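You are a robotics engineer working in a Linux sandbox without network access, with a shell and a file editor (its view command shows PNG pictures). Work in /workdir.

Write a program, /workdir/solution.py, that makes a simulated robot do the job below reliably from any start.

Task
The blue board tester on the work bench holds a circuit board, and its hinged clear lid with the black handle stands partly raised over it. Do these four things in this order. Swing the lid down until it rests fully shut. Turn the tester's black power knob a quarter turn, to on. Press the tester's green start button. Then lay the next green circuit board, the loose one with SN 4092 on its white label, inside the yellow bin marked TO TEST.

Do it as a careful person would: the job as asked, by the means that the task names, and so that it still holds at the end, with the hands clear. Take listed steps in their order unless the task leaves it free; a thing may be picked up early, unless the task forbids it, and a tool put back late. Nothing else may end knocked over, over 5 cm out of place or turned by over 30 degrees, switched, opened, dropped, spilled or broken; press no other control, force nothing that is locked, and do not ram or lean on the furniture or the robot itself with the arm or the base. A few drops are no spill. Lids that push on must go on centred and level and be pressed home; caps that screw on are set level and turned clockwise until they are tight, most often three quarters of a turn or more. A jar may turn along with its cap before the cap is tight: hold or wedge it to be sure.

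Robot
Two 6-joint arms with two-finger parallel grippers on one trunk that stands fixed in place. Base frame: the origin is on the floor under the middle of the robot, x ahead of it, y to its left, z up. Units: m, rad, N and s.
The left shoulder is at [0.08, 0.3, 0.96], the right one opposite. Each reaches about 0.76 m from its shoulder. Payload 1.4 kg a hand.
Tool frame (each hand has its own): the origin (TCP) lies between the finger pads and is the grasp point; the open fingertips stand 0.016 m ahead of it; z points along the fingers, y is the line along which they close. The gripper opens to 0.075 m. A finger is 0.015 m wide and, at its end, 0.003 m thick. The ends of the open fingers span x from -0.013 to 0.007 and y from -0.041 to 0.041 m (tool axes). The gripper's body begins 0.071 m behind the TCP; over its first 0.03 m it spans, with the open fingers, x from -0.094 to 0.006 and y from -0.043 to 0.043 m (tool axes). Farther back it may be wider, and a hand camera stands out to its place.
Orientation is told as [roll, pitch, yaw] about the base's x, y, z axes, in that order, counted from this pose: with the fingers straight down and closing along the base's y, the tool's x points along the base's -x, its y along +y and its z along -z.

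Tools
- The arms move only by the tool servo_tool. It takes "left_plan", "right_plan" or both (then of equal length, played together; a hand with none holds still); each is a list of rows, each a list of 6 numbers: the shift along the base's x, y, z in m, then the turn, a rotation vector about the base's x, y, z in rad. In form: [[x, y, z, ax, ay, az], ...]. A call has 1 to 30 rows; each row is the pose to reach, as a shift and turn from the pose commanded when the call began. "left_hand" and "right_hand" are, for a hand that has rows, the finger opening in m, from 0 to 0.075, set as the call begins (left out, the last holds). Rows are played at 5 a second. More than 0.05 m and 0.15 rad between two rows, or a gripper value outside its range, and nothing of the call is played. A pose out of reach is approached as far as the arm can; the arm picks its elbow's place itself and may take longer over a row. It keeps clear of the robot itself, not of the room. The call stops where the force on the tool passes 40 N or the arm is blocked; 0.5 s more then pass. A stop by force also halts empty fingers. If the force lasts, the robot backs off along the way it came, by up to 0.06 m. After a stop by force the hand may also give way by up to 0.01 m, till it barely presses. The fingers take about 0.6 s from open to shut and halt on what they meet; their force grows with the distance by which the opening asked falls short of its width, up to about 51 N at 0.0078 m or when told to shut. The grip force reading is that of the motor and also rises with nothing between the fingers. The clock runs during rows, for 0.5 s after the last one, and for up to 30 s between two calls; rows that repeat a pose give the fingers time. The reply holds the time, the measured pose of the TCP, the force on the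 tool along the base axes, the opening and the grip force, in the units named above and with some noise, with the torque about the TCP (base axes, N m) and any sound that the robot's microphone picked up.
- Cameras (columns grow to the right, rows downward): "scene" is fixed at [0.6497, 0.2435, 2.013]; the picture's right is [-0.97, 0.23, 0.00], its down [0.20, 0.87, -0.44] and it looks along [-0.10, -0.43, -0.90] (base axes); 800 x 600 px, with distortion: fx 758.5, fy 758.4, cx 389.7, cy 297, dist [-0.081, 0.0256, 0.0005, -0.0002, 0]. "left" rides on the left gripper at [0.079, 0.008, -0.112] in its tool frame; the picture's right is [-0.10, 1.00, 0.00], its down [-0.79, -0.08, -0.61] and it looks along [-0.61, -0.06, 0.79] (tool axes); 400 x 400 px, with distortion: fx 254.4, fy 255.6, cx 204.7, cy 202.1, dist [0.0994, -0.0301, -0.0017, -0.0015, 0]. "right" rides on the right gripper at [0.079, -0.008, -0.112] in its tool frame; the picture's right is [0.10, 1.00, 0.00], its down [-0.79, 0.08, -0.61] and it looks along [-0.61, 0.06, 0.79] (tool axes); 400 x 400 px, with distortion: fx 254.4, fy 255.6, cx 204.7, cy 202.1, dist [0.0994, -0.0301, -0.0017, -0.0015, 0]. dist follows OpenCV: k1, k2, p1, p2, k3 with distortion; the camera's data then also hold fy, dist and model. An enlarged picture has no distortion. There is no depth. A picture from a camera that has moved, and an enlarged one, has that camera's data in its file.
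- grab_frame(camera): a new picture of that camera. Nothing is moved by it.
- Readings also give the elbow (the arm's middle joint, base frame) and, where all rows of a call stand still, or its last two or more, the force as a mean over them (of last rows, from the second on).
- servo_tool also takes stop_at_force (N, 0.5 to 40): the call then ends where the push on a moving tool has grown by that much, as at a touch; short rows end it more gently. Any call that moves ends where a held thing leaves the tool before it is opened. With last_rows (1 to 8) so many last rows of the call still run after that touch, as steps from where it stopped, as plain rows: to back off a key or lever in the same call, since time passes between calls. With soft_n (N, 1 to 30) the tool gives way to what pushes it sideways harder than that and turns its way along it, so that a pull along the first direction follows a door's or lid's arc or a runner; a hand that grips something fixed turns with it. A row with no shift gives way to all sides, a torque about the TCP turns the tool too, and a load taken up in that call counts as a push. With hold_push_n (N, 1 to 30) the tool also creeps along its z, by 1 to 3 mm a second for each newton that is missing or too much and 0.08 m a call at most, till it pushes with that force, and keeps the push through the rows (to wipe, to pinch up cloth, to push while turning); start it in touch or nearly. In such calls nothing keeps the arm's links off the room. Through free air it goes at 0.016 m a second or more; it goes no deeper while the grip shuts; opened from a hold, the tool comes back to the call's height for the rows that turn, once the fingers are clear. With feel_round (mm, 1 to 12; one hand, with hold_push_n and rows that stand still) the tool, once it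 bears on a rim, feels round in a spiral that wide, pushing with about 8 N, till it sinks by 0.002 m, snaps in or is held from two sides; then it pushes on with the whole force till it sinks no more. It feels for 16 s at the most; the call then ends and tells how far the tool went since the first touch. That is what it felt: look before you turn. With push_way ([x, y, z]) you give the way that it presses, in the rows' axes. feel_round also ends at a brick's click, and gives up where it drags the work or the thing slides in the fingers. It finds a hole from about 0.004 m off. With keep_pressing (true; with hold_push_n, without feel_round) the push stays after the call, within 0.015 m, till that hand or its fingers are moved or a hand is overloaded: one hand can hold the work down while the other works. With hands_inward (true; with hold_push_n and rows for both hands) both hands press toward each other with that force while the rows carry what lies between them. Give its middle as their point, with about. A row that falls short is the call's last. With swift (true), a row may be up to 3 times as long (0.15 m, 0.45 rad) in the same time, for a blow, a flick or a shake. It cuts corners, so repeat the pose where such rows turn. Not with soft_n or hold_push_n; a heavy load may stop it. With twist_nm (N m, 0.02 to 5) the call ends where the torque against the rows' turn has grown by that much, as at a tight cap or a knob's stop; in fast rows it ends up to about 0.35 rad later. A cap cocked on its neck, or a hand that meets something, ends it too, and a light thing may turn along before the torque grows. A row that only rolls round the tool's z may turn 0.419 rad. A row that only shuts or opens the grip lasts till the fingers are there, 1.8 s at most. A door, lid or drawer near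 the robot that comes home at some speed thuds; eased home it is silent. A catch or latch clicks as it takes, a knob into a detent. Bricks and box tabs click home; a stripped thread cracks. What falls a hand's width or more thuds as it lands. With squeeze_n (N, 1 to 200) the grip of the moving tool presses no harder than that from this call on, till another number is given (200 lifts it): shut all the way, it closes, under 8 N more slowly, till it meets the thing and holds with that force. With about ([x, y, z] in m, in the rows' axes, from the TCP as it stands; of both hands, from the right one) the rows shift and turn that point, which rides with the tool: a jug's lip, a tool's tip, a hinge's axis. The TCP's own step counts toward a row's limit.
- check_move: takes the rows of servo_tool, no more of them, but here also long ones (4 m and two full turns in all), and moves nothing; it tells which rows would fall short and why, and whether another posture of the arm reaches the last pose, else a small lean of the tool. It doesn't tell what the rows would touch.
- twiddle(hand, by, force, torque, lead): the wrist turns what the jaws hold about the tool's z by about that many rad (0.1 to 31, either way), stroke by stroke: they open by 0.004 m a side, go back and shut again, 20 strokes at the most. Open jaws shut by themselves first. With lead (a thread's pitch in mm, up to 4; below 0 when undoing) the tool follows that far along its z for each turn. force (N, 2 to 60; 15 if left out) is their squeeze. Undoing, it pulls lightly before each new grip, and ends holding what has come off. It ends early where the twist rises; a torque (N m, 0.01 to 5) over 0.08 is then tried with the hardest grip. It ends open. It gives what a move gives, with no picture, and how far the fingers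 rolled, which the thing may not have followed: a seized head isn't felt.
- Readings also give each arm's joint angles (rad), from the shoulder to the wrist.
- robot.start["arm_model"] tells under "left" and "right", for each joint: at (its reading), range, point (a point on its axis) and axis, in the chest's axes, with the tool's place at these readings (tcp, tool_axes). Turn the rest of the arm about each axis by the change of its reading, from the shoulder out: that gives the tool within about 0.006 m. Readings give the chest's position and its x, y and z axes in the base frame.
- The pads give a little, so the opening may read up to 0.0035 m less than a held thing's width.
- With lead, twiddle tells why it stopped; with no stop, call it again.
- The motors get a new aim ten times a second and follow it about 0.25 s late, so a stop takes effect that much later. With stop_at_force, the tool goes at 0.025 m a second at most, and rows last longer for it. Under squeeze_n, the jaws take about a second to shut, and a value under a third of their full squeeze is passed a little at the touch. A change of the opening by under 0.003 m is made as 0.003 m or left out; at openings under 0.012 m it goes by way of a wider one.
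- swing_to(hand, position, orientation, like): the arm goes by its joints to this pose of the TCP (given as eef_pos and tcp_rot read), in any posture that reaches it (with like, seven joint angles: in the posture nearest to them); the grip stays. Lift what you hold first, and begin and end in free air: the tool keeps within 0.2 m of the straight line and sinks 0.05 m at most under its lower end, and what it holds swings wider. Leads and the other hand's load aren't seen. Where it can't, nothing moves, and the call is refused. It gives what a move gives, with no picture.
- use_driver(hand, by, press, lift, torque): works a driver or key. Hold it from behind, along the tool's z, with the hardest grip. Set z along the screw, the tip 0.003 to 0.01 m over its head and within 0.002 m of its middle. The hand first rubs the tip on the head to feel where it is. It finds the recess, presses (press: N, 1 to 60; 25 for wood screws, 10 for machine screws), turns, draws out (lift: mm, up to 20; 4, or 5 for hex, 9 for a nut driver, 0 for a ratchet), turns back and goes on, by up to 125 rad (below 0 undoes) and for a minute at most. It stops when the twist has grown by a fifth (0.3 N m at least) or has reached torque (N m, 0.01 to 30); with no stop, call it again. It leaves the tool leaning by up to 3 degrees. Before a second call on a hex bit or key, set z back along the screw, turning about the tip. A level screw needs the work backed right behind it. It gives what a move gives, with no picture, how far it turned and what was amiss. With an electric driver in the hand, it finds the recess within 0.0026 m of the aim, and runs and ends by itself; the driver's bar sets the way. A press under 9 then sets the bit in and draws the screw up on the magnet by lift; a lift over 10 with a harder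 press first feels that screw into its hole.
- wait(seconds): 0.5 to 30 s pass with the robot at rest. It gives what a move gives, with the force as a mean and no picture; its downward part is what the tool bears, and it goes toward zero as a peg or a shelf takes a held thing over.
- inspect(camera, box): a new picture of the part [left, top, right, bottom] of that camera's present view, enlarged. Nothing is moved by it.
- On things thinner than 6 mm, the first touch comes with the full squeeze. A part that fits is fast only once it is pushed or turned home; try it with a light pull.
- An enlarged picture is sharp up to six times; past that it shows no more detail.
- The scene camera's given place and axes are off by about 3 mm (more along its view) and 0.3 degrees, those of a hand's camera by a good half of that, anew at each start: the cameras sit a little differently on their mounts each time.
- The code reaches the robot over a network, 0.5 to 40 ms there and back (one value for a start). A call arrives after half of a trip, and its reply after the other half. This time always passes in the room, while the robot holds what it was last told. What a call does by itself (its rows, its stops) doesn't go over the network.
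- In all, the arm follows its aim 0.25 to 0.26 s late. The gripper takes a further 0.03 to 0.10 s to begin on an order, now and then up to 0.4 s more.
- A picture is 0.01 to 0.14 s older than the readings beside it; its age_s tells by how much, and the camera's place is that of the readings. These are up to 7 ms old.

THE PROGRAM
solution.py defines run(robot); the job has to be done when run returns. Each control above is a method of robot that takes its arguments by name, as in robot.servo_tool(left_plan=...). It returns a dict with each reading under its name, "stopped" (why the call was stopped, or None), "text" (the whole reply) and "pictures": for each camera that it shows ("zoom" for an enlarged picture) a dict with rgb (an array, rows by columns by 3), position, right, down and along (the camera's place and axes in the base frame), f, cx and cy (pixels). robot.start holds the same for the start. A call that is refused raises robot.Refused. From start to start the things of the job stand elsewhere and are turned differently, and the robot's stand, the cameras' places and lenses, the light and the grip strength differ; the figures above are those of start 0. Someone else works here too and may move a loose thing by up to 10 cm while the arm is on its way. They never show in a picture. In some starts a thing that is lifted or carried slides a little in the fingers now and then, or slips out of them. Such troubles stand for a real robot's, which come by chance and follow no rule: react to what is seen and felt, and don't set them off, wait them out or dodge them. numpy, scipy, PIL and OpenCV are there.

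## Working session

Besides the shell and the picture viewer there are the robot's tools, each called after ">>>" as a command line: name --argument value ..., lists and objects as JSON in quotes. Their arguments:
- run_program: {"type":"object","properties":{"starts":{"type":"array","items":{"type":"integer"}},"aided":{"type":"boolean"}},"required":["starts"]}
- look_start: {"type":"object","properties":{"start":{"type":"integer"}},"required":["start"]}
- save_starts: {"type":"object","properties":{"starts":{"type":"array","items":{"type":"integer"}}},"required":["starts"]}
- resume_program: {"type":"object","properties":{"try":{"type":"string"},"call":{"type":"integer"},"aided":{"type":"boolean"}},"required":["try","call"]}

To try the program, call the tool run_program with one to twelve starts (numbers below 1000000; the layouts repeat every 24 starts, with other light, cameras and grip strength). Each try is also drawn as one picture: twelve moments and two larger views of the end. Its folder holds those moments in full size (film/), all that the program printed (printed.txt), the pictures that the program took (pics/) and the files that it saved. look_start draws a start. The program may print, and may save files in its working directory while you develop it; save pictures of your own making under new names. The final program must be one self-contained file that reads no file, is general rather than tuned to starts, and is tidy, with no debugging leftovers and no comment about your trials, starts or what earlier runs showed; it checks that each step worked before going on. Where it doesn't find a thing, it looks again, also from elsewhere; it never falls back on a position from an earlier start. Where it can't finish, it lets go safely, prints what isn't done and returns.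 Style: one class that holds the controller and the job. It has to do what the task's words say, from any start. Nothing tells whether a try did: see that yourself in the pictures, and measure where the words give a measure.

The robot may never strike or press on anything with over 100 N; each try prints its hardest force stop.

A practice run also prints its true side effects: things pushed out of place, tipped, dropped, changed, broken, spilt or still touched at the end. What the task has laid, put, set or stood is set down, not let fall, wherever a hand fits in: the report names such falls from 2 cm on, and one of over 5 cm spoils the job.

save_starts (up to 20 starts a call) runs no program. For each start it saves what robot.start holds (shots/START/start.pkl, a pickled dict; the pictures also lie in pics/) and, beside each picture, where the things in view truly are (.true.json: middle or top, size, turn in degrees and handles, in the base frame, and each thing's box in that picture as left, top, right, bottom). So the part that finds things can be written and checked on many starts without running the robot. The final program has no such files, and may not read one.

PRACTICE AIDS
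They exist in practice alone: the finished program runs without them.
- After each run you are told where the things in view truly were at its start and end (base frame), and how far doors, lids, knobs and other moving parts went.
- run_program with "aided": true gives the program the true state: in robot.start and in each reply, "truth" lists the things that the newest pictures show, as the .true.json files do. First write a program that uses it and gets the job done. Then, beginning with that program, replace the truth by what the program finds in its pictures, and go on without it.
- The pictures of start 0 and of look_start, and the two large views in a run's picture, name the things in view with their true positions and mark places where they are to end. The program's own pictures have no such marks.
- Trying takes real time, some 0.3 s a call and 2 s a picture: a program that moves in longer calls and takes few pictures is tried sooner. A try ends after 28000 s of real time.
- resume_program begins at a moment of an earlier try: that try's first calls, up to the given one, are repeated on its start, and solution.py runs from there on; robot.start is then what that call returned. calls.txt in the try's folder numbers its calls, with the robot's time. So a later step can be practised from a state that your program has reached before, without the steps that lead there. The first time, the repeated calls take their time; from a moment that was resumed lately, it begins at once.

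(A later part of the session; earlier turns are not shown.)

```bash
cd /workdir; sed -n 330,720p dev/main.py
```

```text
    def line(self, hand, pose, pace=1.0):
        """Move the tool straight to a pose."""
        start, share = self.goal(hand), np.linspace(0, 1, 9)[1:, None]
        twist = Rotation.from_matrix(pose[:3, :3] @ start[:3, :3].T).as_rotvec()
        poses = self.frame(start[:3, 3] + share * (pose - start)[:3, 3],
                           Rotation.from_rotvec(share * twist).as_matrix() @ start[:3, :3])
        return self.follow(hand, self.inverse(hand, poses)[0], pace)

    def transit(self, hand, pose):
        """Go to a pose by the joints, in as high an arch as the things on the way need."""
        share = np.linspace(0, 1, 40)[:, None]
        straight = self.joints[hand] + share * (self.inverse(hand, pose)[0] - self.joints[hand])
        arch = np.sqrt(share * (1 - share)) * [0, -2, 0, 0, 0, 0]
        paths = [straight + height * arch for height in (0, 0.1, 0.2, 0.35, 0.5)]
        rooms = []
        for path in paths:
            poses = self.corrected(hand, self.forward(hand, path)[0])
            room = self.clearance(hand, poses, self.gap(hand), self.load[hand])
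            rooms.append(min(room.min(), 0.04, min(room[0], room[-1]) - 0.005))
        if not self.follow(hand, paths[np.argmax(rooms)]):
            raise RuntimeError(self.now["stopped"])

    def settle(self, hand, tolerance=0.003):
        """In free air, learn the joints' slack from where they stopped and close in on the goal."""
        for tries_left in (2, 1, 0):
            slack = self.slack[hand] + (self.slack[hand] == self.lag[hand]) * self.behind(hand)
            self.slack[hand] = np.clip(slack, np.outer([-2.5, 0], SLACK), np.outer([0, 2.5], SLACK))
            miss = np.linalg.norm((self.goal(hand) - self.tool(hand))[:3, 3])
            if miss < tolerance or not tries_left:
                break
            self.follow(hand, self.joints[hand])

    def bear_down(self, hand, pose, force):
        """Press down at a pose with about this force, by winding up the soft joints."""
        joints = self.inverse(hand, pose)[0]
        lever = self.forward(hand, joints)[1][0, :, 2]
        return self.follow(hand, joints - force * lever / STIFFNESS, pace=0.7)

    def grip(self, hand, gap, squeeze=200):
        self.play(hand, np.array([self.command[hand]] * 6),
                  **{hand + "_hand": gap, "squeeze_n": squeeze})

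    def lift(self, hand, height):
        self.line(hand, self.raised(self.goal(hand), height))

    def park(self, hand, outward=50):
        """Draw a hand back beside its shoulder, out of the scene camera's way."""
        if self.parked[hand] == outward:
            return
        shoulder = self.chains[hand]["points"][0]
        heading = self.turn("Z", outward * np.sign(shoulder[1]))
        pose = self.frame(shoulder + heading @ [0.24, 0, 0.1], heading @ self.turn("Y", -15)
                          @ FINGERS_DOWN)
        self.transit(hand, pose)
        aim = self.command[hand]
        self.now = self.robot.swing_to(
            hand=hand, position=aim[:3, 3].tolist(),
            orientation=Rotation.from_matrix(aim[:3, :3] @ FINGERS_DOWN).as_euler("xyz").tolist(),
            like=np.insert(self.joints[hand], 2, 0).tolist())
        self.parked[hand] = outward

    def make_way(self, hand):
        self.park(HANDS[1 - HANDS.index(hand)])

    # ------------------------------------------------------------------ vision

    @staticmethod
    def edges(corners, top, low, channel, polarity, step, closed=True):
        """Samples along the outline of a prism whose corners run counter-clockwise.

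        A row holds x, y, the heights at which the outline is seen on the far and on the near
        side (nan: hidden there), its direction, the channel, and the sign of the inside in it
        (0: either sign, as for bare metal).
        """
        corners, rows = np.array(corners, float), []
        for start, end in zip(corners, np.roll(corners, -1, 0) if closed else corners[1:]):
            length = np.linalg.norm(end - start)
            count = max(1, round(length / step))
            rows += [[*(start + (index + 0.5) / count * (end - start)), top, low,
                      *((end - start) / length), channel, polarity] for index in range(count)]
        return np.array(rows)

    def edge_models(self):
        def box(x0, x1, y0, y1):
            return [(x1, y1), (x0, y1), (x0, y0), (x1, y0)]

        edges, hidden = self.edges, np.nan
        around = np.linspace(0, 2 * np.pi, 16, endpoint=False)
        button = BUTTON[:2] + 0.011 * np.c_[np.cos(around), np.sin(around)]
        neck = [(0.01, 0.024), (0.01, 0.046), (-0.029, 0.046), (-0.029, 0.024)]
        body = [neck[3], *BOARD_OUTLINE[:4], neck[0]]
        half_x, half_y, height = BIN_SIZE * [0.5, 0.5, 1]
        handle = edges(box(-0.183, -0.175, -0.055, 0.055), 0.0445, 0.0335, BRIGHT, -1, 0.0026)
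        return dict(
            tester=np.vstack([
                edges(box(-0.135, -0.105, -0.0425, 0.0425), 0.0003, 0.0003, PALE, 1, 0.006),
                edges(box(-0.154, 0.1, -0.134, 0.134), -0.001, -0.0035, PALE, -1, 0.012, False),
                edges(box(-0.02, 0.07, -0.07, 0.07), 0.0047, 0.0037, PALE, 1, 0.012, False),
                edges(button, BUTTON[2], 0.006, GREEN, 1, 0.005)]),
            lid=np.vstack([
                edges(box(-0.19, -0.02, 0.095, 0.105), 0.005, -0.005, BRIGHT, 0, 0.01),
                edges(box(-0.19, -0.02, -0.105, -0.095), 0.005, -0.005, BRIGHT, 0, 0.01),
                handle]),
            handle=handle,
            pointer=edges(box(0.007, 0.0175, -0.0011, 0.0011), KNOB_TOP, KNOB_TOP, BRIGHT, 1, 5e-4),
            board=np.vstack([
                edges(body, 0.0016, 0.0008, GREEN, 1, 0.005, False),
                edges(neck, hidden, 0.0008, BRIGHT, -1, 0.005, False),
                edges(box(-0.027, 0.008, 0.026, 0.044), 0.0132, hidden, BRIGHT, -1, 0.005),
                edges(box(-0.0052, 0.0206, -0.0403, -0.0315), 0.0017, 0.0017, PALE, 1, 0.005),
                edges(box(-0.0025, 0.0079, -0.017, -0.0065), 0.0035, 0.003, BRIGHT, -1, 0.005)]),
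            bin=edges(box(-half_x, half_x, -half_y, half_y), height, 0.001, YELLOW, 1, 0.01))

    def view(self, picture, hand=None):
        """A picture's camera, its colour-balanced channels and the mask of what the hand hides."""
        rgb = cv2.GaussianBlur(picture["rgb"].astype(np.float32), (0, 0), 0.6) + 12
        shares = (rgb / rgb.mean(2, keepdims=True))[::4, ::4].reshape(-1, 3)
        greyness = np.ptp(shares, axis=1)
        rgb /= np.median(shares[greyness <= max(0.25, greyness.min())], axis=0)
        (red, green, blue), total = np.moveaxis(rgb, 2, 0), rgb.sum(2)
        channels = np.stack([blue / np.median(total) / 0.11, green / np.median(total) / 0.11,
                             (green - np.maximum(red, blue)) / total / 0.04,
                             (np.minimum(red, green) - blue) / total / 0.12])
        axes = np.transpose([picture["right"], picture["down"], picture["along"]])
        view = dict(camera=self.frame(picture["position"], axes), channels=channels, hand=hand,
                    focal=np.array([picture["f"], picture.get("fy", picture["f"])]),
                    centre=np.array([picture["cx"], picture["cy"]]),
                    lens=picture.get("dist", np.zeros(5)), mask=np.zeros(total.shape, np.uint8))
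        if hand:
            tool = self.tool(hand)
            view["camera"] = tool @ np.linalg.inv(self.reading(hand)) @ view["camera"]
            finger = self.finger_points(self.gap(hand))
            body = self.options([-0.095, 0.008], [-0.055, 0.055], [-0.06, -0.09]).T
            for part in (finger, finger * [1, -1, 1], body):
                self.hide(view, self.carry(tool, part))
        view["mask"][:3] = view["mask"][-3:] = view["mask"][:, :3] = view["mask"][:, -3:] = 1
        return view

    def hide(self, view, points):
        """Mask the part of a view that the hull of some points covers, with a margin."""
        hull = cv2.convexHull(self.project(view, points).astype(np.int32))
        cv2.fillConvexPoly(view["mask"], hull, 1)
        cv2.polylines(view["mask"], [hull], True, 1, 14)

    def snap(self, camera):
        picture = self.robot.grab_frame(camera=camera)["pictures"][camera]
        return self.view(picture, camera if camera in HANDS else None)

    def zoom(self, place, radius):
        """The scene camera's view of the surroundings of a place, enlarged."""
        whole = self.view(self.scene)
        middle = self.project(whole, place)
        half = radius * whole["focal"] / np.linalg.norm(place - whole["camera"][:3, 3])
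        size = np.array(whole["mask"].shape[::-1])
        middle = np.clip(middle, half, size - half)
        box = np.r_[middle - half, middle + half].round().astype(int).tolist()
        return self.view(self.robot.inspect(camera="scene", box=box)["pictures"]["zoom"])

    @staticmethod
    def project(view, points):
        local = (points - view["camera"][:3, 3]) @ view["camera"][:3, :3]
        x, y = np.moveaxis(local[..., :2] / np.maximum(local[..., 2:], 1e-3), -1, 0)
        k1, k2, p1, p2, _ = view["lens"]
        square = np.minimum(x * x + y * y, 1.6)
        gain = 1 + square * (k1 + k2 * square)
        bent = np.stack([x * (gain + 2 * p1 * y + 2 * p2 * x) + p2 * square,
                         y * (gain + 2 * p2 * x + 2 * p1 * y) + p1 * square], -1)
        return np.clip(view["centre"] + view["focal"] * bent, -5000, 5000)

    @staticmethod
    def sample(view, channel, pixels):
        """A channel's values at pixels; nan where the picture doesn't show the room."""
        height, width = view["mask"].shape
        column = np.clip(np.nan_to_num(pixels[..., 0]) + 0.5, 0, width - 1).astype(int)
        row = np.clip(np.nan_to_num(pixels[..., 1]) + 0.5, 0, height - 1).astype(int)
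        return np.where(view["mask"][row, column], np.nan, view["channels"][channel, row, column])

    def outline(self, view, model, poses):
        """A model's visible points, their pixels, and the step in pixels of 1 m to their inside."""
        camera = self.carry(np.linalg.inv(poses), view["camera"][None, :3, 3])
        sight = camera[..., :2] - model[:, :2]
        near = sight[..., 0] * model[:, 5] > sight[..., 1] * model[:, 4]
        points = np.stack(np.broadcast_arrays(
            model[:, 0], model[:, 1], np.where(near, model[:, 3], model[:, 2])), -1)
        pixels = self.project(view, self.carry(poses, points))
        ahead = points + 1e-4 * np.c_[model[:, 4:6], np.zeros(len(model))]
        along = self.project(view, self.carry(poses, ahead)) - pixels
        scale = view["focal"][0] / np.linalg.norm(camera - points, axis=-1)
        scale /= np.linalg.norm(along, axis=-1) + 1e-12
        return points, pixels, along[..., ::-1] * [1, -1] * scale[..., None]

    def contrast(self, view, model, poses, span):
        """How well the picture shows a model's edges at each pose, from -1 to 1."""
        _, pixels, inward = self.outline(view, model, poses)
        inner, outer = (self.sample(view, model[:, 6].astype(int), pixels + side * span * inward)
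                        for side in (1, -1))
        steps = np.where(model[:, 7], (inner - outer) * model[:, 7], 2 * abs(inner - outer))
        return np.nan_to_num(np.clip(steps, -1, 1)).mean(-1)

    def nudge(self, poses, changes, pivot):
        """Poses turned about a pivot and shifted; a change is a rotation vector and a shift."""
        turns = Rotation.from_rotvec(changes[..., :3]).as_matrix()
        return self.frame(pivot + changes[..., 3:], turns) @ self.frame(-pivot) @ poses

    def search(self, view, name):
        """The upright pose on the bench that suits a picture best, starting from colour spots."""
        channel, anchor, size = dict(tester=(GREEN, BUTTON, 0.007),
                                     board=(GREEN, np.array([0, -0.012, 0]), 0.016),
                                     bin=(YELLOW, BIN_SIZE * [0, 0, 0.5], 0.035))[name]
        cell = 0.004
        grid = np.stack(np.meshgrid(np.arange(0.25, 1.0, cell), np.arange(-0.9, 0.9, cell),
                                    self.floor(name) + anchor[2], indexing="ij"), -1)[:, :, 0]
        colour = np.nan_to_num(self.sample(view, channel, self.project(view, grid)))
        if name == "board":
            deep = cv2.dilate((cv2.blur(colour, (3, 3)) > 2.5).astype(np.uint8), np.ones((5, 5)))
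            colour *= self.on_open_bench(grid) & (deep == 0)
        colour = np.clip(colour, 0, 2)
        spots = (cv2.GaussianBlur(colour, (0, 0), size / cell)
                 - cv2.GaussianBlur(colour, (0, 0), 2.5 * size / cell))
        spots *= spots == maximum_filter(spots, 7)
        order = np.argsort(-spots, axis=None)[:16 if name == "tester" else 4]
        seeds = np.repeat(grid.reshape(-1, 3)[order], 6000 // len(order), 0)
        poses = self.tool_at(seeds, anchor, self.turn("Z", self.random.uniform(0, 360, len(seeds))))
        spread = np.array([0, 0, 0.1, size / 2, size / 2, 0])
        for span, scale in ((0.008, 1), (0.006, 0.8), (0.004, 0.4), (0.003, 0.2)):
            poses = np.resize(poses, (max(len(poses), 1000), 4, 4))
            changes = self.random.normal(size=(len(poses), 6)) * spread * scale
            poses = self.nudge(poses, changes, self.carry(poses, anchor[None])[:, 0])
            poses = poses[np.argsort(-self.contrast(view, self.models[name], poses, span))[:20]]
        return poses[0]

    def on_open_bench(self, points):
        """Whether points lie in front of the row of the tester and the tray of other boards."""
        x, y, _ = np.moveaxis(self.carry(np.linalg.inv(self.things["tester"]), points), -1, 0)
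        return (x > -0.44) & (x < np.where(abs(y) < 0.14, -0.16, -0.125))

    def refine(self, view, model, guess, pivot, doubt):
        """Fit a model near a guess. Gives the pose and the shares of its edges seen and matched."""
        changes = np.zeros((1, 6))
        for span, scale in ((0.006, 1), (0.005, 0.5), (0.004, 0.3), (0.003, 0.2), (0.002, 0.1)):
            changes = np.resize(changes, (800, 6))
            changes[12:] += self.random.normal(size=(788, 6)) * doubt * scale
            score = self.contrast(view, model, self.nudge(guess, changes, pivot), span)
            changes = changes[np.argsort(0.004 * ((changes / doubt) ** 2).sum(1) - score)[:12]]
        change = changes[0]
        for reach in (6, 4, 3, 2):
            points, normals, found = self.nearest_edges(
                view, model, self.nudge(guess, change, pivot), reach)

            def misfit(change):
                pixels = self.project(view, self.carry(self.nudge(guess, change, pivot), points))
                off = ((pixels - found) * normals).sum(1)
                return np.r_[np.arctan(off / (reach / 2)) * reach / 2, change / doubt]

            change = least_squares(misfit, change, x_scale=doubt).x
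        pose = self.nudge(guess, change, pivot)
        seen = np.isfinite(self.sample(view, 0, self.outline(view, model, pose)[1]))
        points, _, found = self.nearest_edges(view, model, pose, 3)
        off = np.linalg.norm(self.project(view, self.carry(pose, points)) - found, axis=1)
        scale = view["focal"][0] / np.linalg.norm((pose - view["camera"])[:3, 3])
        return pose, seen.mean(), (off < max(1.2, 0.0012 * scale)).sum() / max(seen.sum(), 1)

    def nearest_edges(self, view, model, pose, reach):
        """A model's points that have a clear edge within reach, their normals, and those edges."""
        points, pixels, inward = self.outline(view, model, pose)
        seen = np.isfinite(self.sample(view, 0, pixels))
        model, points, pixels, inward = model[seen], points[seen], pixels[seen], inward[seen]
        normals = inward / (np.linalg.norm(inward, axis=1, keepdims=True) + 1e-9)
        steps = np.arange(-reach - 1.5, reach + 1.6, 0.5)
        strips = (pixels[:, None, None] + steps[:, None, None] * normals[:, None, None]
                  + np.array([[-1], [0], [1]]) * (normals[:, ::-1] * [1, -1])[:, None, None])
        channel = np.broadcast_to(model[:, 6, None, None], strips.shape[:3])
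        values = map_coordinates(view["channels"], [channel, strips[..., 1], strips[..., 0]],
                                 order=1, mode="nearest").mean(2)
        slopes, steps = (values[:, 4:] - values[:, :-4]) * model[:, 7:], steps[2:-2]
        best = np.clip((slopes * np.exp(-0.5 * (steps / reach) ** 2)).argmax(1), 1, len(steps) - 2)
        before, peak, after = (slopes[np.arange(len(best)), best + side] for side in (-1, 0, 1))
        bend = np.minimum(before - 2 * peak + after, -1e-6)
        between = np.clip(0.5 * (before - after) / bend, -1, 1)
        found, clear = pixels + (steps[best] + 0.5 * between)[:, None] * normals, peak > 0.15
        return points[clear], normals[clear], found[clear]

    def floor(self, name):
        return self.bench + (TESTER_HEIGHT if name == "tester" else 0)

    def in_bin(self, points, margin=0.0):
        """Which points lie over the floor of the bin."""
        local = self.carry(np.linalg.inv(self.things["bin"]), points)
        return (abs(local[..., :2]) < BIN_SIZE[:2] / 2 + margin).all(-1)

    def upright(self, name, pose):
        """The pose levelled and set on what carries the thing."""
        height = self.floor(name)
        if name == "board" and self.in_bin(pose[None, :3, 3])[0]:
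            height += BIN_FLOOR
        return self.frame([*pose[:2, 3], height], self.turn("Z", self.yaw(pose)))

    def mask_bin(self, view, place):
        """Mask the bin in a view from above; for a place inside it, only its near walls."""
        corners = self.options((-0.5, 0.5), (-0.5, 0.5), (0, 1)).T * BIN_SIZE
        pixels = self.project(view, self.carry(self.things["bin"], corners)).astype(np.int32)
        walls = cv2.fillConvexPoly(np.zeros_like(view["mask"]), cv2.convexHull(pixels), 1)
        if self.in_bin(place[None])[0]:
            cv2.fillConvexPoly(walls, cv2.convexHull(pixels[corners[:, 2] > 0]), 0)
        view["mask"] |= cv2.dilate(walls, np.ones((15, 15), np.uint8))

    def note(self, name, pose):
        """Take down where a thing stands. False for a board in the tester or in the tray."""
        if name == "board" and not self.on_open_bench(pose[None, :3, 3])[0]:
            return False
        self.things[name] = self.upright(name, pose)
        return True

    def spot(self, name, guess=None):
        """Look for a thing with the scene camera, anywhere or near a guess. True if found."""
        spread = 0.004 if guess is None else 0.02
        if guess is None:
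            guess = self.upright(name, self.search(self.snap("scene"), name))
        view = self.zoom(guess[:3, 3], dict(tester=0.21, board=0.09, bin=0.15)[name])
        if name == "board":
            self.mask_bin(view, guess[:3, 3])
        doubt = np.array([0.003, 0.003, 0.03, spread, spread, 0.01 if name == "tester" else 0.002])
        pose, seen, matched = self.refine(view, self.models[name], guess, guess[:3, 3], doubt)
        if seen < (0.3 if name == "board" else 0.5) or matched < 0.55:
            return False
        if name == "tester":
            self.bench = pose[2, 3] - TESTER_HEIGHT
        return self.note(name, pose)

    def sight(self, hand, name, anywhere=False):
        """The pose at which a hand's camera sees a thing, or None. With anywhere, it searches."""
        view, tcp = self.snap(hand), self.tool(hand)[:3, 3]
        if self.load[hand] is not None:
            self.hide(view, self.carry(self.tool(hand) @ self.load[hand], BOARD_CORNERS))
        guesses = [self.things[name]] if name in self.things else []
        guesses += [self.upright(name, self.search(view, name))] if anywhere else []
        doubt = np.array([0.04, 0.04, 0.04, 0.007, 0.007, 0.006])
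        fits = [self.refine(view, self.models[name], guess, tcp, doubt) for guess in guesses]
        pose, seen, matched = max(fits, key=lambda fit: fit[1] * fit[2] ** 2)
        return pose if seen > 0.2 and matched > (0.5 if name == "board" else 0.65) else None

    def take_bearings(self, hand, name, leeway):
        """Correct a hand's pose by a known thing. False unless that is seen within the leeway."""
        pose, tool = self.sight(hand, name, anywhere=name == "board"), self.tool(hand)
        if pose is None:
            return False
        truly, reading = self.things[name] @ np.linalg.inv(pose) @ tool, self.reading(hand)
        if np.linalg.norm((truly - tool)[:2, 3]) > leeway or abs(truly - tool)[:3, :3].max() > 0.17:
            return False
        self.error[hand] = self.frame((truly - reading)[:3, 3], truly[:3, :3] @ reading[:3, :3].T)
        return True

    def find(self, name):
        """Find a thing with the arms out of the way; failing that, from the hands' cameras."""
        for outward in (50, 85):
            for hand in HANDS:
                self.park(hand, outward)
            if self.spot(name):
                return
        for hand, heading in product(HANDS, (0, -40, -20, 25)):
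            self.make_way(hand)
            shoulder = self.chains[hand]["points"][0]
            way = self.turn("Z", heading * np.sign(shoulder[1]))
            place = shoulder * [1, 1, 0] + way @ [0.46, 0, self.bench + 0.2]
            self.transit(hand, self.frame(place, way @ self.turn("Y", -25) @ FINGERS_DOWN))
            pose = self.sight(hand, name, anywhere=True)
            if pose is not None and self.note(name, pose):
                self.park(hand)
                self.spot(name, self.things[name])
                return
        raise RuntimeError(f"the {name} was not found")

    def best_angle(self, views, name, angles, poses, spans):
        """The angle at which a part suits the views best; the poses' last axis runs over them."""
        score = sum(self.contrast(view, self.models[name], poses, span)
                    for view in views for span in spans)
        return angles[np.argmax(score) % len(angles)]

    def read_panel(self):
        """Measure the knob's angle, and take down where the display shows dark strokes."""
        tester = self.things["tester"]
        view = self.zoom(self.carry(tester, KNOB[None] * [1, 0.3, 1])[0], 0.11)
        angles, steps = np.arange(-6.0, 97, 2), np.linspace(-0.003, 0.003, 9)
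        places = KNOB + self.options(steps, steps, [0]).T[:, None]
        poses = tester @ self.frame(places, self.turn("Z", -angles))
        self.knob_angle = self.best_angle([view], "pointer", angles, poses, (0.0003, 0.0006, 0.001))
        screen = self.options(np.linspace(-0.131, -0.109, 20), np.linspace(-0.039, 0.039, 70), [0])
        light = self.sample(view, BRIGHT, self.project(view, self.carry(tester, screen.T)))
        self.display = light < 0.9 * grey_closing(light.reshape(20, 70), 9).ravel()

    # -------------------------------------------------------------- the tester
```

```bash
cd /workdir; sed -n 720,1078p dev/main.py
```

```text
    # -------------------------------------------------------------- the tester

    def stand_by(self, hand):
        """Hold a hand in front of the tester, where both cameras see it, and take its bearings."""
        if self.parked[hand] == "tester":
            return
        self.make_way(hand)
        tester = self.things["tester"]
        heading = self.turn("Z", self.bearing(hand, tester[:3, 3]))
        for back, height, lean in ((0.27, 0.11, 60), (0.24, 0.15, 45), (0.31, 0.08, 65)):
            pose = self.frame(tester[:3, 3] + heading @ [-back, 0, height],
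                              heading @ self.turn("Y", -lean) @ FINGERS_DOWN)
            self.transit(hand, pose)
            if self.take_bearings(hand, "tester", 0.03):
                break
        self.parked[hand] = "tester"

    def lid_paths(self, hand):
        """Arcs on which the straight edges of the shut fingers bear on the handle from above."""
        first, last, side, overlap = self.options((95, 100, 105, 110), (70, 80, 90),
                                                  (-0.035, 0, 0.035), (0.024, 0.018, 0.012))
        top = max(self.lid_angle, LID_SWEEP)
        angles = np.r_[top, np.linspace(top, -5, 12)]
        share = np.clip(angles / top, 0, 1)
        places = self.carry(self.lid_pose(angles), HANDLE + np.outer(side, [0, 1, 0]))
        rotations = self.turn("ZY", self.bearing(hand, places[0, 0]),
                              -last[:, None] - np.outer(first - last, share)) @ FINGERS_DOWN
        paths = self.tool_at(np.swapaxes(places, 0, 1), TIP_CORNERS[0], rotations)
        beyond = 0.024 + np.outer(overlap - 0.024, share)
        paths = paths @ self.frame(np.multiply.outer(beyond, [0, 0, 1]) - [HANDLE_RADIUS, 0, 0])
        paths[:, 0] = self.raised(paths[:, 0], 0.025)
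        return paths, (first + last - 165) / 30 + 20 * abs(side) + 400 * (0.024 - overlap)

    def lid_is_shut(self):
        """Measure the lid's angle. Its last few degrees show only from the front, at its handle."""
        def measure(views, name, limit):
            angles = np.arange(-2, limit, 0.5)
            return self.best_angle(views, name, angles, self.lid_pose(angles), (0.002, 0.004))

        fronts = [self.snap(hand) for hand in HANDS if self.parked[hand] == "tester"]
        angle = measure([self.zoom(self.things["tester"][:3, 3], 0.21)] + fronts, "lid", LID_RANGE)
        if fronts and angle < 12:
            angle = measure(fronts, "handle", 12)
        self.lid_angle = 0.0 if angle < (8 if self.latched else 1.5) else angle
        return self.lid_angle == 0 and bool(fronts)

    def shut_lid(self, attempt):
        hand = min(HANDS, key=lambda hand: abs(self.bearing(hand, self.things["tester"][:3, 3])))
        self.stand_by(hand)
        if self.lid_is_shut() and attempt:
            return
        hand, path = self.choose(self.lid_paths, "lid", [hand])
        self.grip(hand, 0)
        self.transit(hand, path[0] @ self.frame([-0.01, 0, -0.07]))
        self.line(hand, path[0])
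        self.clicked = False
        self.follow(hand, self.inverse(hand, path)[0], pace=0.3)
        if not self.clicked:
            self.line(hand, self.raised(path[-1], -0.01 * (attempt + 1)), pace=0.3)
        self.latched |= self.clicked
        self.line(hand, self.raised(path[-1], 0.05))
        self.line(hand, self.goal(hand) @ self.frame([0, 0, -0.08]))
        self.lid_angle = 0.0
        self.stand_by(hand)

    def knob_paths(self, hand):
        """Paths that hold the knob's fin between the pads from where it stands to past its stop."""
        first, last, tilt = self.options((40, 47, 54), (-10, 5, 20, 35), (0, 10, 20, 27, 31, 35))
        angles = np.linspace(self.knob_angle, 104, 14)
        share = np.clip(angles / 90, 0, 1)
        rotations = self.turn("ZXY", -angles, np.outer(tilt, np.sin(share * np.pi / 2)),
                              -first[:, None] - np.outer(last - first, share))
        paths = self.pinch(KNOB + [0, 0, self.knob_grip], rotations @ FINGERS_DOWN, FIN_WIDTH)
        return self.things["tester"] @ paths, (tilt / 20) ** 2 + abs(first - last) / 60

    def power_is_on(self):
        self.read_panel()
        return self.knob_angle > 83 and (self.clicked or self.display.mean() > 0.05)

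    def turn_knob(self, attempt):
        hand, _ = self.choose(self.knob_paths, "knob")
        self.grip(hand, 0.028)
        self.stand_by(hand)
        hand, path = self.choose(self.knob_paths, "knob", [hand])
        self.come_down(hand, path[0], (0.05, 0.025))
        self.grip(hand, 0, squeeze=15 + 5 * attempt)
        if abs(self.gap(hand) - FIN_WIDTH) < 0.006:
            joints = self.inverse(hand, path)[0]
            turning = self.follow(hand, joints[:9], pace=0.6)
            self.clicked = False
            for step in joints[9:]:
                turning = turning and not self.clicked and self.follow(hand, step)
        else:                                     # on the knob's skirt, or over its fin
            self.knob_grip += 0.003 * np.sign(self.gap(hand) - FIN_WIDTH)
        self.grip(hand, 0.028)
        self.lift(hand, 0.05)
        self.stand_by(hand)

    def come_down(self, hand, pose, heights):
        """Lower the hand on a pose, checking its aim on the tester at each of the heights."""
        self.transit(hand, self.raised(pose, heights[0] + 0.015))
        for height in heights:
            self.line(hand, self.raised(pose, height), pace=0.5)
            self.settle(hand, 0.006)
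            self.take_bearings(hand, "tester", 0.015)
        self.line(hand, self.raised(pose, 0.01), pace=0.5)
        self.settle(hand)
        self.line(hand, pose, pace=0.4)

    def button_paths(self, hand):
        """Poses of the shut fingertips: clear of the button, just over it, and pushing it home."""
        lean, = self.options(range(20, 61, 5))
        button = self.carry(self.things["tester"], BUTTON[None])[0]
        heading = self.turn("Z", self.bearing(hand, button))
        touch = self.tool_at(button, TIP_CORNERS[0], heading @ self.turn("Y", -lean) @ FINGERS_DOWN)
        return self.raised(touch[:, None], np.array([0.07, 0.003, -0.008])), (lean / 40) ** 2

    def test_has_started(self):
        self.read_panel()
        if self.idle_display is None:
            self.idle_display = self.display
        return self.pressed or (self.display != self.idle_display).mean() > 0.1

    def press_start(self, attempt):
        hand, _ = self.choose(self.button_paths, "button")
        self.grip(hand, 0, squeeze=20)
        self.stand_by(hand)
        hand, (clear, start, end) = self.choose(self.button_paths, "button", [hand])
        self.come_down(hand, start, (0.06, 0.035))
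        self.clicked = False
        for force in 6 + 3 * np.arange(3 + attempt):
            if not self.bear_down(hand, end, force) or self.clicked:
                break
        self.pressed = self.clicked
        self.follow(hand, self.inverse(hand, np.array([start, clear]))[0])
        self.stand_by(hand)

    # --------------------------------------------------------------- the board

    def grasps(self):
        """Tool poses on the board's connector, the widths they close on, and their penalties."""
        heading, lean, tilt = self.options((0, 90, 180, 270), range(-15, 56, 10), (-1, 0, 1))
        width = np.where(heading % 180 == 0, CONNECTOR_SIZE[1], CONNECTOR_SIZE[0])
        rotations = self.turn("ZXY", heading, tilt * np.degrees(0.004 / width), -lean)
        poses = self.pinch(CONNECTOR + [0, 0, 0.0035], rotations @ FINGERS_DOWN, width)
        return poses, width, 1.5 * abs(tilt) + ((lean - 20) / 35) ** 2

    def berths(self):
        """Poses of the board on the floor of the bin, and their penalties."""
        skew, half, x, y, pitch, roll = self.options(
            (-24, -12, 0, 12, 24, 90), (0, 180), (-0.016, 0, 0.016), (-0.012, 0, 0.012),
            (-10, 0, 10), (-14, 0, 14))
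        poses = self.frame(np.c_[x, y, 0 * x], self.turn("ZXY", 90 + skew + half, pitch, roll))
        corners = self.carry(poses, BOARD_CORNERS)
        room = (BIN_SIZE[:2] / 2 - BIN_WALL - abs(corners[..., :2])).min((1, 2))
        poses = self.raised(poses, BIN_FLOOR - corners[..., 2].min(1))
        penalty = 8 * np.maximum(0, 1 - room / 0.025) ** 2 + 2 * (pitch != 0) + 2 * (roll != 0)
        usable = (room > 0.008) & (pitch * roll == 0)
        return self.things["bin"] @ poses[usable], penalty[usable]

    def reach_cost(self, hand, boards, grasps, widths):
        """The cost of coming down on each of the board's poses with each of the grasps."""
        costs = np.zeros((len(boards), len(grasps)))
        for width in np.unique(widths):
            poses = boards[:, None] @ grasps[widths == width]
            cost = self.cost(hand, poses, width + OPENING)
            fit = cost < UNFIT
            if fit.any():
                above = self.raised(poses[fit][:, None], np.array([0.035, CARRY_HEIGHT]))
                cost[fit] = np.maximum(cost[fit], self.cost(hand, above, width + OPENING).max(1))
            costs[:, widths == width] = cost
        return costs

    def route_costs(self, hand, boards):
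        """The cost of taking the board from each pose with each grasp, and on into the bin."""
        grasps, widths, penalty = self.grasps()
        berths, berth_penalty = self.berths()
        costs = self.reach_cost(hand, boards, grasps, widths) + penalty
        fit = (costs < UNFIT).any(0)
        onward = self.reach_cost(hand, berths, grasps[fit], widths[fit]) + berth_penalty[:, None]
        costs[costs >= UNFIT] += 2 * UNFIT
        costs[:, fit] += np.minimum(onward.min(0), 1.5 * UNFIT)
        return costs

    def lookout(self, hand, pose):
        """A pose over a grasp, drawn back along the camera's axis as far as there is room."""
        back, height = self.options((0.06, 0.03, 0), (0.065, 0.085, 0.11))
        poses = self.raised(pose @ self.frame(np.outer(back, [0.5, 0, -0.85])), height)
        return poses[np.argmin(self.cost(hand, poses, self.gap(hand)) + 30 * (height - back))]

    def pick_up(self, attempt):
        """Take the board by its connector. Gives the hand that holds it, or None."""
        grasps, widths, _ = self.grasps()
        board = self.things["board"]
        costs = np.array([self.route_costs(hand, board[None])[0] for hand in HANDS])
        if costs.min() >= 3 * UNFIT:
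            raise RuntimeError("the board can't be reached where it lies")
        costs += attempt * self.random.random(costs.shape)     # a retry may take another grasp
        side, index = np.unravel_index(costs.argmin(), costs.shape)
        hand, pose, width = HANDS[side], board @ grasps[index], widths[index]
        self.make_way(hand)
        self.grip(hand, width + OPENING)
        self.transit(hand, self.lookout(hand, pose))
        error = self.error[hand]
        if not self.close_in(hand, pose, width):
            self.error[hand] = error
            self.grip(hand, width + OPENING)
            self.line(hand, self.raised(pose, CARRY_HEIGHT + 0.02))
            return None
        self.load[hand], self.width, self.taken_at = np.linalg.inv(grasps[index]), width, pose
        self.line(hand, self.raised(pose, CARRY_HEIGHT), pace=0.6)
        return hand

    def close_in(self, hand, pose, width):
        """Come down on the connector and grip it. False if the board isn't where it was seen."""
        if not self.take_bearings(hand, "board", 0.025):
            return False
        for height in (0.065, 0.03):
            self.line(hand, self.raised(pose, height))
        if not self.take_bearings(hand, "board", 0.01):
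            return False
        self.line(hand, self.raised(pose, 0.014), pace=0.5)
        self.settle(hand)
        self.line(hand, pose, pace=0.4)
        self.grip(hand, 0, squeeze=25)
        return abs(self.gap(hand) - width) < 0.007

    def still_holds(self, hand):
        """Whether the board is still between the fingers; if so, see how it lies in them."""
        if self.load[hand] is None:
            return False
        view = self.snap(hand)
        view["camera"] = np.linalg.inv(self.tool(hand)) @ view["camera"]
        doubt = np.array([0.03, 0.06, 0.012, 0.0025, 0.002, 0.0025])   # the play between the pads
        pose, seen, matched = self.refine(view, self.models["board"], self.load[hand],
                                          np.zeros(3), doubt)
        if seen > 0.25 and matched > 0.6:
            self.load[hand] = pose
        return True

    def bin_has_moved(self, hand):
        """Whether a camera shows a patch of yellow beside the place where the bin stood."""
        steps = np.arange(-0.2, 0.2, 0.005)
        ground = self.carry(self.things["bin"], self.options(steps, steps, [0]).T)
        ground = ground[self.on_open_bench(ground)]
        for view in (self.snap("scene"), self.snap(hand)):
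            eye = view["camera"][:3, 3]
            rise = np.linspace(0, BIN_SIZE[2], 8)[:, None, None] / (eye[2] - self.bench)
            beside = ground[~self.in_bin(ground + rise * (eye - ground), 0.015).any(0)]
            if (self.sample(view, YELLOW, self.project(view, beside)) > 1).sum() > 30:
                return True
        return False

    def rest_pose(self, hand):
        """The tool pose that lays the held board in the bin, or else where it can be taken anew."""
        grasp, width = np.linalg.inv(self.load[hand])[None], np.array([self.width])
        berths, penalty = self.berths()
        costs = self.reach_cost(hand, berths, grasp, width)[:, 0] + penalty
        if costs.min() < 1.5 * UNFIT:
            return berths[costs.argmin()] @ grasp[0]
        x, y, yaw = self.options((-0.34, -0.28), np.arange(-0.3, 0.31, 0.1), range(0, 360, 30))
        places = np.c_[x + self.things["tester"][0, 3], y, np.full(len(x), self.bench)]
        spots = self.frame(places, self.turn("Z", yaw))
        spots = spots[np.linalg.norm((places - self.things["bin"][:3, 3]), axis=1) > 0.18]
        costs = self.reach_cost(hand, spots, grasp, width)[:, 0]
        spots, costs = spots[np.argsort(costs)[:40]], np.sort(costs)[:40]
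        costs += np.min([self.route_costs(other, spots).min(1) for other in HANDS], 0)
        return spots[costs.argmin()] @ grasp[0]

    def put_down(self, hand):
        """Carry the board to its place and let go once it rests there, unless it slips first."""
        start = self.goal(hand)
        for _ in range(5):
            if not self.still_holds(hand):
                return
            pose = self.rest_pose(hand)
            self.transit(hand, self.raised(pose, CARRY_HEIGHT))
            if self.bin_has_moved(hand):
                self.transit(hand, start)
                if not self.spot("bin"):
                    raise RuntimeError("the bin has been moved out of sight")
                continue
            if not self.still_holds(hand):
                return
            self.take_bearings(hand, "bin", 0.025)
            pose = self.rest_pose(hand)
            self.transit(hand, self.raised(pose, CARRY_HEIGHT - 0.005))
            self.settle(hand, 0.004)
            self.line(hand, self.raised(pose, -0.01), pace=0.4)
            if (self.tool(hand) - pose)[2, 3] < 0.015:
                self.let_go(hand)
                return
            self.line(hand, self.raised(pose, CARRY_HEIGHT))
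        raise RuntimeError("the board can't be set down in the bin")

    def let_go(self, hand):
        self.grip(hand, self.width + 0.014)
        self.load[hand] = None
        self.lift(hand, CARRY_HEIGHT + 0.015)

    def board_is_in_bin(self):
        self.find("bin")
        self.find("board")
        return self.in_bin(self.carry(self.things["board"], BOARD_CORNERS)).all()

    def move_board(self, attempt):
        hand = self.pick_up(attempt)
        if hand:
            self.put_down(hand)

    # ----------------------------------------------------------------- the job

    def look_around(self, _):
        for hand in HANDS:
            self.lift(hand, max(0.0, self.bench + 0.11 - self.goal(hand)[2, 3]))
        self.find("tester")
        self.find("bin")

    def withdraw(self):
        """Put back what is held, let go, and draw the hands back."""
        for hand in HANDS:
            with suppress(RuntimeError, self.robot.Refused):
                if self.load[hand] is not None:
                    self.transit(hand, self.raised(self.taken_at, CARRY_HEIGHT))
                    self.line(hand, self.raised(self.taken_at, -0.005), pace=0.4)
                    self.let_go(hand)
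                elif not self.parked[hand]:
                    self.grip(hand, min(self.gap(hand) + 0.012, 0.075))
                    self.lift(hand, 0.05)
                self.park(hand)

    def achieve(self, action, is_done, tries):
        """Repeat an action until it is seen to have worked. False if it never is."""
        for attempt in range(tries + 1):
            try:
                if is_done():
                    return True
                if attempt < tries:
                    action(attempt)
            except (RuntimeError, self.robot.Refused) as trouble:
                print(f"Trouble: {trouble}.")
                self.withdraw()
        return False

    def run(self):
        steps = [("find the tester and the bin", self.look_around, lambda: "bin" in self.things, 2),
                 ("shut the lid", self.shut_lid, self.lid_is_shut, 4),
                 ("turn the power knob on", self.turn_knob, self.power_is_on, 5),
                 ("press the start button", self.press_start, self.test_has_started, 3),
                 ("lay the board in the bin", self.move_board, self.board_is_in_bin, 6)]
        while steps and self.achieve(*steps[0][1:]):
            steps.pop(0)
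        if steps:
            self.withdraw()
            print("Not done: " + "; ".join(step[0] for step in steps) + ".")


def run(robot):
    TesterJob(robot).run()
```

```bash
cd /workdir; cat dev/hook.py; cat dev/summ.py; ls runs | tail -15
```

```text
# ===== development hook =====
import pickle, time
np.set_printoptions(precision=1, suppress=True, linewidth=200, floatmode='fixed')
class Dev(TesterJob):
    def __init__(s, robot):
        s.f = open('log.txt', 'w'); s.k = 0; s.T = {}; s.t0 = time.time()
        super().__init__(robot)
    def log(s, *a): print('%6.1f' % s.now['time'], *a, file=s.f, flush=True)
    def state(s):
        for t in s.now.get('truth') or []:
            if t['name'] == 'circuit board' and t['centre'][0] > .64 and t['centre'][2] > .9: continue
            s.T[t['name']] = t
        g = lambda n, k='now': s.T.get(n, {}).get(k)
        return (g('tester lid'), g('tester power switch'), g('green start button'), g('circuit board', 'centre'), g('circuit board', 'yaw'), g('circuit board', 'tilt')) if s.T else ''
    def play(s, hand, commands, **kw):
        r = super().play(hand, commands, **kw); import sys
        fr = sys._getframe(1); who = []
        while fr and len(who) < 3:
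            if fr.f_code.co_name not in ('follow',): who.append(fr.f_code.co_name)
            fr = fr.f_back
        t = s.tool(hand); g = s.goal(hand)
        s.log(hand[0], '/'.join(who[:2]), 'n', len(commands), 'p', t[:3, 3] * 1e3, 'err', (t - g)[:3, 3] * 1e3, 'r%.1f' % np.degrees(Rotation.from_matrix(t[:3, :3] @ g[:3, :3].T).magnitude()),
              'F', np.array(s.now[hand + '_contact_force']).round().astype(int), 'gap %.1f' % (s.gap(hand) * 1e3), s.now.get('heard') or '', s.now['stopped'] or '', [k for k in s.now if 'out of reach' in k] or '', s.state())
        return r
    def view(s, picture, hand=None):
        v = super().view(picture, hand); v['rgb'] = picture['rgb']; return v
    def show(s, view, model, pose, tag):
        k = 2 if view['hand'] else 1
        im = view['rgb'][..., ::-1].copy(); im[view['mask'] > 0, 0] = 120; im = cv2.resize(im, None, fx=k, fy=k, interpolation=cv2.INTER_CUBIC)
        for u in s.outline(view, model, pose)[1]:
            if np.isfinite(u).all(): cv2.circle(im, tuple((((u + .5) * k - .5) * 16).astype(int).tolist()), 24, (0, 0, 255), -1, cv2.LINE_AA, 4)
        s.k += 1; cv2.imwrite('fit_%02d_%s.jpg' % (s.k, tag), im)
    def refine(s, view, model, guess, pivot, doubt):
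        p, seen, m = super().refine(view, model, guess, pivot, doubt); name = [k for k, v in s.models.items() if v is model][0]
        s.show(view, model, p, name); D = p @ np.linalg.inv(guess)
        pickle.dump(dict(view={k: v for k, v in view.items() if k != 'channels'}, name=name, guess=guess, pivot=pivot, doubt=doubt, pose=p, things=s.things), open('fit_%02d.pkl' % s.k, 'wb'))
        s.log('  FIT', s.k, name, view['hand'], 'seen %.2f m %.2f' % (seen, m), 'd', (s.carry(D, pivot[None])[0] - pivot) * 1e3, np.degrees(Rotation.from_matrix(D[:3, :3]).as_rotvec()), 'at', p[:3, 3] * 1e3, '%.1f' % s.yaw(p))
        return p, seen, m
    def best_angle(s, views, name, angles, poses, spans):
        a = super().best_angle(views, name, angles, poses, spans)
        sc = sum(s.contrast(v, s.models[name], poses, sp) for v in views for sp in spans); s.show(views[0], s.models[name], poses.reshape(-1,4,4)[sc.argmax()], name)
        s.log('  ANGLE', s.k, name, a, 'score %.2f' % sc.max()); return a
    def take_bearings(s, hand, name, leeway):
        r = super().take_bearings(hand, name, leeway); e = s.error[hand]
        s.log('  ERROR', r, e[:3, 3] * 1e3, np.degrees(Rotation.from_matrix(e[:3, :3]).as_rotvec())); return r
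    def read_panel(s):
        super().read_panel(); s.log('  DISPLAY %.2f' % s.display.mean(), '' if s.idle_display is None else 'changed %.2f' % (s.display != s.idle_display).mean())
    def settle(s, hand, tolerance=0.003):
        super().settle(hand, tolerance); s.log('  SLACK', (s.slack[hand] * 1e3).round().astype(int).tolist())
    def bin_has_moved(s, hand):
        r = super().bin_has_moved(hand); s.log('  BINMOVED', r); return r
def run(robot):
    d = Dev(robot); d.run(); print('sim %.0f s real %.0f s' % (d.now['time'], time.time() - d.t0))
import sys,re,glob
import numpy as np
for d in sys.argv[1:]:
    L=open(d+'/log.txt').read().split('\n'); out=[]; low={}
    for l in L:
        l=re.sub(' +',' ',l).strip()
        m=re.match(r'(\S+) FIT (\d+) (\w+) (\w+) seen (\S+) m (\S+) d (\[.*?\])',l)
        if m:
            k=m[3][:2]+('h' if m[4]!='None' else 's')
            if k!='boh': low[k]=min(low.get(k,9),float(m[6]))
            else: out.append(f"{m[2]}:{m[5][1:]}/{m[6][1:]}")
            continue
        m=re.match(r'\S+ ANGLE \d+ (\w+) (\S+)',l)
        if m: out.append(f'{m[1][0].upper()}{float(m[2]):.0f}'); continue
        m=re.search(r'changed (\S+)',l)
        if m: out.append('D'+m[1][1:])
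        if 'BINMOVED True' in l: out.append('BINMOVED')
        if 'ERROR False' in l: out.append('REJECT')
        m=re.match(r'(\S+) (\w) (\S+) n .* gap (\S+) (.*?) ?(\(.*)?$',l)
        if m:
            w=m[5].strip().replace('click','c').replace(', ','')
            if w: out.append(f'<{w[:60]}>')
            if m[3].startswith('grip/') and m[3][5:] in('close_in','let_go'): out.append(f'[{m[2]}{float(m[4]):.0f}]')
    print(d[5:],' '.join(out),'|',' '.join(f'{k}{v:.2f}' for k,v in low.items()), open(d+'/printed.txt').read().strip().replace('\n',' / ')[:200] if 'Trouble' in open(d+'/printed.txt').read() or 'Not done' in open(d+'/printed.txt').read() else '')
024_start76102
024_start87319
024_start98536
025_start143402
025_start154611
025_start165821
025_start177030
025_start188240
025_start199449
025_start210659
025_start221870
025_start233079
025_start244289
025_start255501
025_start53668
```

```bash
cd /workdir; python3 dev/summ.py runs/025_start*; for s in 143402 210659 165821; do echo == $s; cat runs/025_start$s/printed.txt | tail -3; done
```

```text
025_start143402 L35 L35 <c> L-0 H-1 P0 <c> P90 P90 <c> REJECT P90 D.30 22:.78/.89 23:.78/.89 24:.78/.94 25:.78/.94 26:.66/.80 27:.66/.84 | tes0.98 bis1.00 teh0.46 bos0.89 bih0.93 
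025_start154611 L34 L34 <c> L0 H-0 P0 <c> P90 P90 <c> P90 D.30 21:.58/.92 22:.58/.92 23:.46/.94 24:.46/.94 25:.66/.91 26:.67/.91 | tes0.97 bis1.00 teh0.76 bos0.93 bih1.00 
025_start165821 L35 L34 <c> L-0 H-0 P-2 <c> P92 P92 <c> P90 D.30 21:.78/.91 22:.78/.91 23:.75/.00 24:.83/.14 REJECT 27:.85/.81 28:.86/.38 29:.83/.84 30:.83/.86 31:.64/.81 32:.64/.87 | tes0.95 bis0.95 teh0.78 bos0.92 bih1.00 
025_start177030 L35 L34 <c> L-0 H-1 P0 <c> P88 P88 <c> P88 D.31 21:.85/.85 22:.85/.84 23:.81/.92 24:.81/.92 25:.64/.87 26:.65/.90 | tes0.97 bis0.70 teh0.77 bos0.87 bih1.00 
025_start188240 L34 L34 <c> L-0 H-0 P0 <c> P88 P88 <c> P88 D.32 21:.47/.92 22:.43/.93 23:.56/.91 24:.56/.91 25:.67/.84 26:.68/.79 | tes0.95 bis0.95 teh0.74 bos0.91 bih1.00 
025_start199449 L35 L35 <c> L0 H-0 P-2 <c> P90 P90 <c> P90 D.30 21:.78/.90 22:.78/.91 23:.75/.92 24:.75/.92 25:.57/.90 26:.58/.88 | tes0.96 bis1.00 teh0.75 bos0.93 bih1.00 
025_start210659 L35 L35 <c> L-0 H-0 P0 <c> P90 P90 <c> P90 D.31 22:.85/.83 23:.85/.83 24:.85/.90 25:.85/.90 26:.66/.61 27:.66/.84 | tes0.99 bis1.00 teh0.74 bos0.83 bih1.00 
025_start221870 L35 L34 <c> L-0 H-1 P0 <c> P92 P92 <c> P92 D.30 21:.85/.88 22:.85/.89 23:.86/.83 24:.86/.82 25:.64/.85 26:.64/.88 | tes0.96 bis1.00 teh0.70 bos0.95 bih0.94 
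025_start233079 L34 L34 <c> L-0 H-0 P0 <c> P90 P90 <c> P90 D.30 21:.78/.96 22:.78/.96 23:.55/.91 24:.55/.91 25:.68/.82 26:.68/.85 | tes0.95 bis0.88 teh0.77 bos0.78 bih1.00 
025_start244289 L35 L34 <c> L-0 H-0 P0 <c> P90 P90 <c> P90 D.30 21:.85/.88 22:.85/.88 23:.85/.95 24:.85/.95 25:.64/.67 26:.64/.87 | tes0.98 bis0.98 teh0.76 bos0.90 bih1.00 
025_start255501 L35 L35 <c> L-0 H-0 P0 <c> P92 P92 <c> P92 D.31 21:.78/.81 22:.78/.81 23:.85/.76 24:.85/.76 25:.65/.82 26:.65/.90 | tes0.97 bis1.00 teh0.81 bos0.95 bih1.00 
025_start53668 L35 L34 <c> L-0 H-0 P0 <c> P90 P90 <c> P90 D.31 21:.85/.72 22:.85/.73 23:.86/.63 24:.85/.75 25:.62/.61 26:.62/.50 | tes0.97 bis1.00 teh0.79 bos0.94 bih0.95 
== 143402
sim 179 s real 296 s
== 210659
sim 182 s real 292 s
== 165821
sim 187 s real 307 s
```

```bash
cd /workdir; grep -E "FIT|ERROR" runs/025_start143402/log.txt | cut -c1-170 | sed -n 1,40p; ls runs/025_start143402 | head -60 | tr '\n' ' '; for s in 143402 210659 165821; do echo == $s; grep -cE "" runs/025_start$s/log.txt; done
```

```text
  13.7   FIT 1 tester None seen 1.00 m 0.98 d [0.9 0.3 0.6] [0.0 0.0 0.4] at [ 757.8 -151.2  955.6] -0.4
  13.7   FIT 2 bin None seen 1.00 m 1.00 d [ 0.2 -1.1 -0.6] [-0.1 -0.1  0.3] at [ 445.2 -151.8  880.0] -166.5
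  20.0   FIT 4 tester right seen 1.00 m 0.87 d [  6.4  -0.1 -13.7] [-0.4  2.9 -2.0] at [ 760.4 -161.5  928.3] -2.4
  20.0   ERROR True [-7.0 -0.3 13.4] [ 0.4 -2.9  2.0]
  44.5   FIT 6 tester right seen 1.00 m 0.87 d [-0.1 -2.5  0.8] [ 0.0 -0.1 -0.1] at [ 758.0 -154.1  956.9] -0.5
  44.5   ERROR True [-6.9  2.3 12.5] [ 0.4 -2.8  2.1]
  52.0   FIT 10 tester right seen 0.55 m 0.91 d [-0.2  4.9  3.0] [-0.1 -0.5  0.2] at [ 757.9 -146.0  959.5] -0.2
  52.0   ERROR True [-6.8 -2.6  9.6] [ 0.5 -2.3  1.9]
  53.9   FIT 11 tester right seen 0.58 m 0.90 d [ 0.0 -0.1 -0.3] [0.2 0.1 0.2] at [ 757.4 -150.8  955.4] -0.2
  53.9   ERROR True [-6.8 -2.5  9.9] [ 0.3 -2.5  1.7]
  83.6   FIT 12 tester right seen 1.00 m 0.90 d [ 0.8 -2.4 -3.5] [-0.2  0.3 -0.2] at [ 758.2 -154.8  950.6] -0.6
  83.6   ERROR True [-7.6 -0.1 13.4] [ 0.5 -2.7  1.9]
  95.7   FIT 15 tester right seen 0.43 m 0.83 d [3.4 1.8 7.1] [-0.7 -0.4 -0.4] at [ 761.3 -151.4  964.8] -0.8
  95.7   ERROR True [-11.0  -1.8   6.3] [ 1.3 -2.3  2.2]
  99.2   FIT 16 tester right seen 0.44 m 0.75 d [-3.2  0.1 -2.4] [ 0.1 -0.1  0.1] at [ 754.9 -150.9  953.5] -0.3
  99.2   ERROR True [-7.8 -1.9  8.6] [ 1.2 -2.2  2.2]
 114.2   FIT 17 tester right seen 1.00 m 0.46 d [-13.7  11.0   7.0] [ 2.6 -4.0  0.9] at [ 749.5 -131.9  984.4] 0.5
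 114.2   ERROR False [-7.8 -1.9  8.6] [ 1.2 -2.2  2.2]
 116.6   FIT 18 tester right seen 0.97 m 0.92 d [-1.5 -4.4 -1.0] [-0.0  0.6  0.1] at [ 754.6 -155.4  951.9] -0.3
 116.6   ERROR True [-6.3  2.4  9.7] [ 1.2 -2.8  2.1]
 123.1   FIT 20 bin None seen 1.00 m 1.00 d [-0.5 -0.3 -0.8] [-0.1 -0.1  0.2] at [ 445.2 -151.7  879.8] -166.5
 123.1   FIT 21 board None seen 0.86 m 0.89 d [-0.4 -3.4  2.7] [ 0.1 -0.0  0.1] at [463.6 135.4 883.3] -140.3
 132.5   FIT 22 board left seen 0.78 m 0.89 d [ 0.9 -4.5 -1.2] [ 0.3 -0.3  0.9] at [464.0 131.8 879.9] -139.5
 132.5   FIT 23 board left seen 0.78 m 0.89 d [ 0.3 -0.3 -1.2] [ 0.5 -0.1 -0.6] at [464.0 131.7 879.9] -139.2
 132.5   ERROR True [-0.8  4.5  1.2] [-0.3  0.3 -0.9]
 136.8   FIT 24 board left seen 0.78 m 0.94 d [0.4 1.8 1.2] [0.0 0.1 0.4] at [463.7 137.1 881.8] -140.0
 136.8   FIT 25 board left seen 0.78 m 0.94 d [ 2.7 -1.0  1.2] [-0.0  0.0  1.6] at [463.7 137.1 881.8] -140.2
 136.8   ERROR True [-1.2  2.7  0.0] [-0.4  0.2 -1.3]
 149.7   FIT 26 board left seen 0.66 m 0.80 d [-2.7 -0.9 -1.4] [-0.6  0.6 -0.2] at [12.8 34.1 10.8] -178.8
 158.3   FIT 27 board left seen 0.66 m 0.84 d [ 1.9  0.1 -1.1] [ 0.0 -0.5  0.4] at [14.3 34.3  9.8] -178.5
 158.3   FIT 28 bin left seen 0.27 m 0.93 d [ 0.0 -2.9  6.0] [-1.5  0.0 -0.3] at [ 445.3 -157.4  886.2] -166.8
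 158.3   ERROR True [-1.2  5.8 -5.9] [ 1.1  0.2 -0.9]
 178.9   FIT 29 bin None seen 1.00 m 1.00 d [-0.5 -0.0 -0.9] [-0.1 -0.1  0.3] at [ 445.3 -151.8  879.7] 13.5
 178.9   FIT 30 board None seen 0.86 m 0.96 d [-1.4 -0.3  0.3] [ 0.0  0.0 -0.9] at [ 463.7 -155.6  884.9] 104.3
calls.txt film film.png fit_01.pkl fit_01_tester.jpg fit_02.pkl fit_02_bin.jpg fit_03_lid.jpg fit_04.pkl fit_04_tester.jpg fit_05_lid.jpg fit_06.pkl fit_06_tester.jpg fit_07_lid.jpg fit_08_handle.jpg fit_09_pointer.jpg fit_10.pkl fit_10_tester.jpg fit_11.pkl fit_11_tester.jpg fit_12.pkl fit_12_tester.jpg fit_13_pointer.jpg fit_14_pointer.jpg fit_15.pkl fit_15_tester.jpg fit_16.pkl fit_16_tester.jpg fit_17.pkl fit_17_tester.jpg fit_18.pkl fit_18_tester.jpg fit_19_pointer.jpg fit_20.pkl fit_20_bin.jpg fit_21.pkl fit_21_board.jpg fit_22.pkl fit_22_board.jpg fit_23.pkl fit_23_board.jpg fit_24.pkl fit_24_board.jpg fit_25.pkl fit_25_board.jpg fit_26.pkl fit_26_board.jpg fit_27.pkl fit_27_board.jpg fit_28.pkl fit_28_bin.jpg fit_29.pkl fit_29_bin.jpg fit_30.pkl fit_30_board.jpg log.txt pics printed.txt solution.py == 143402
117
== 210659
113
== 165821
125
```

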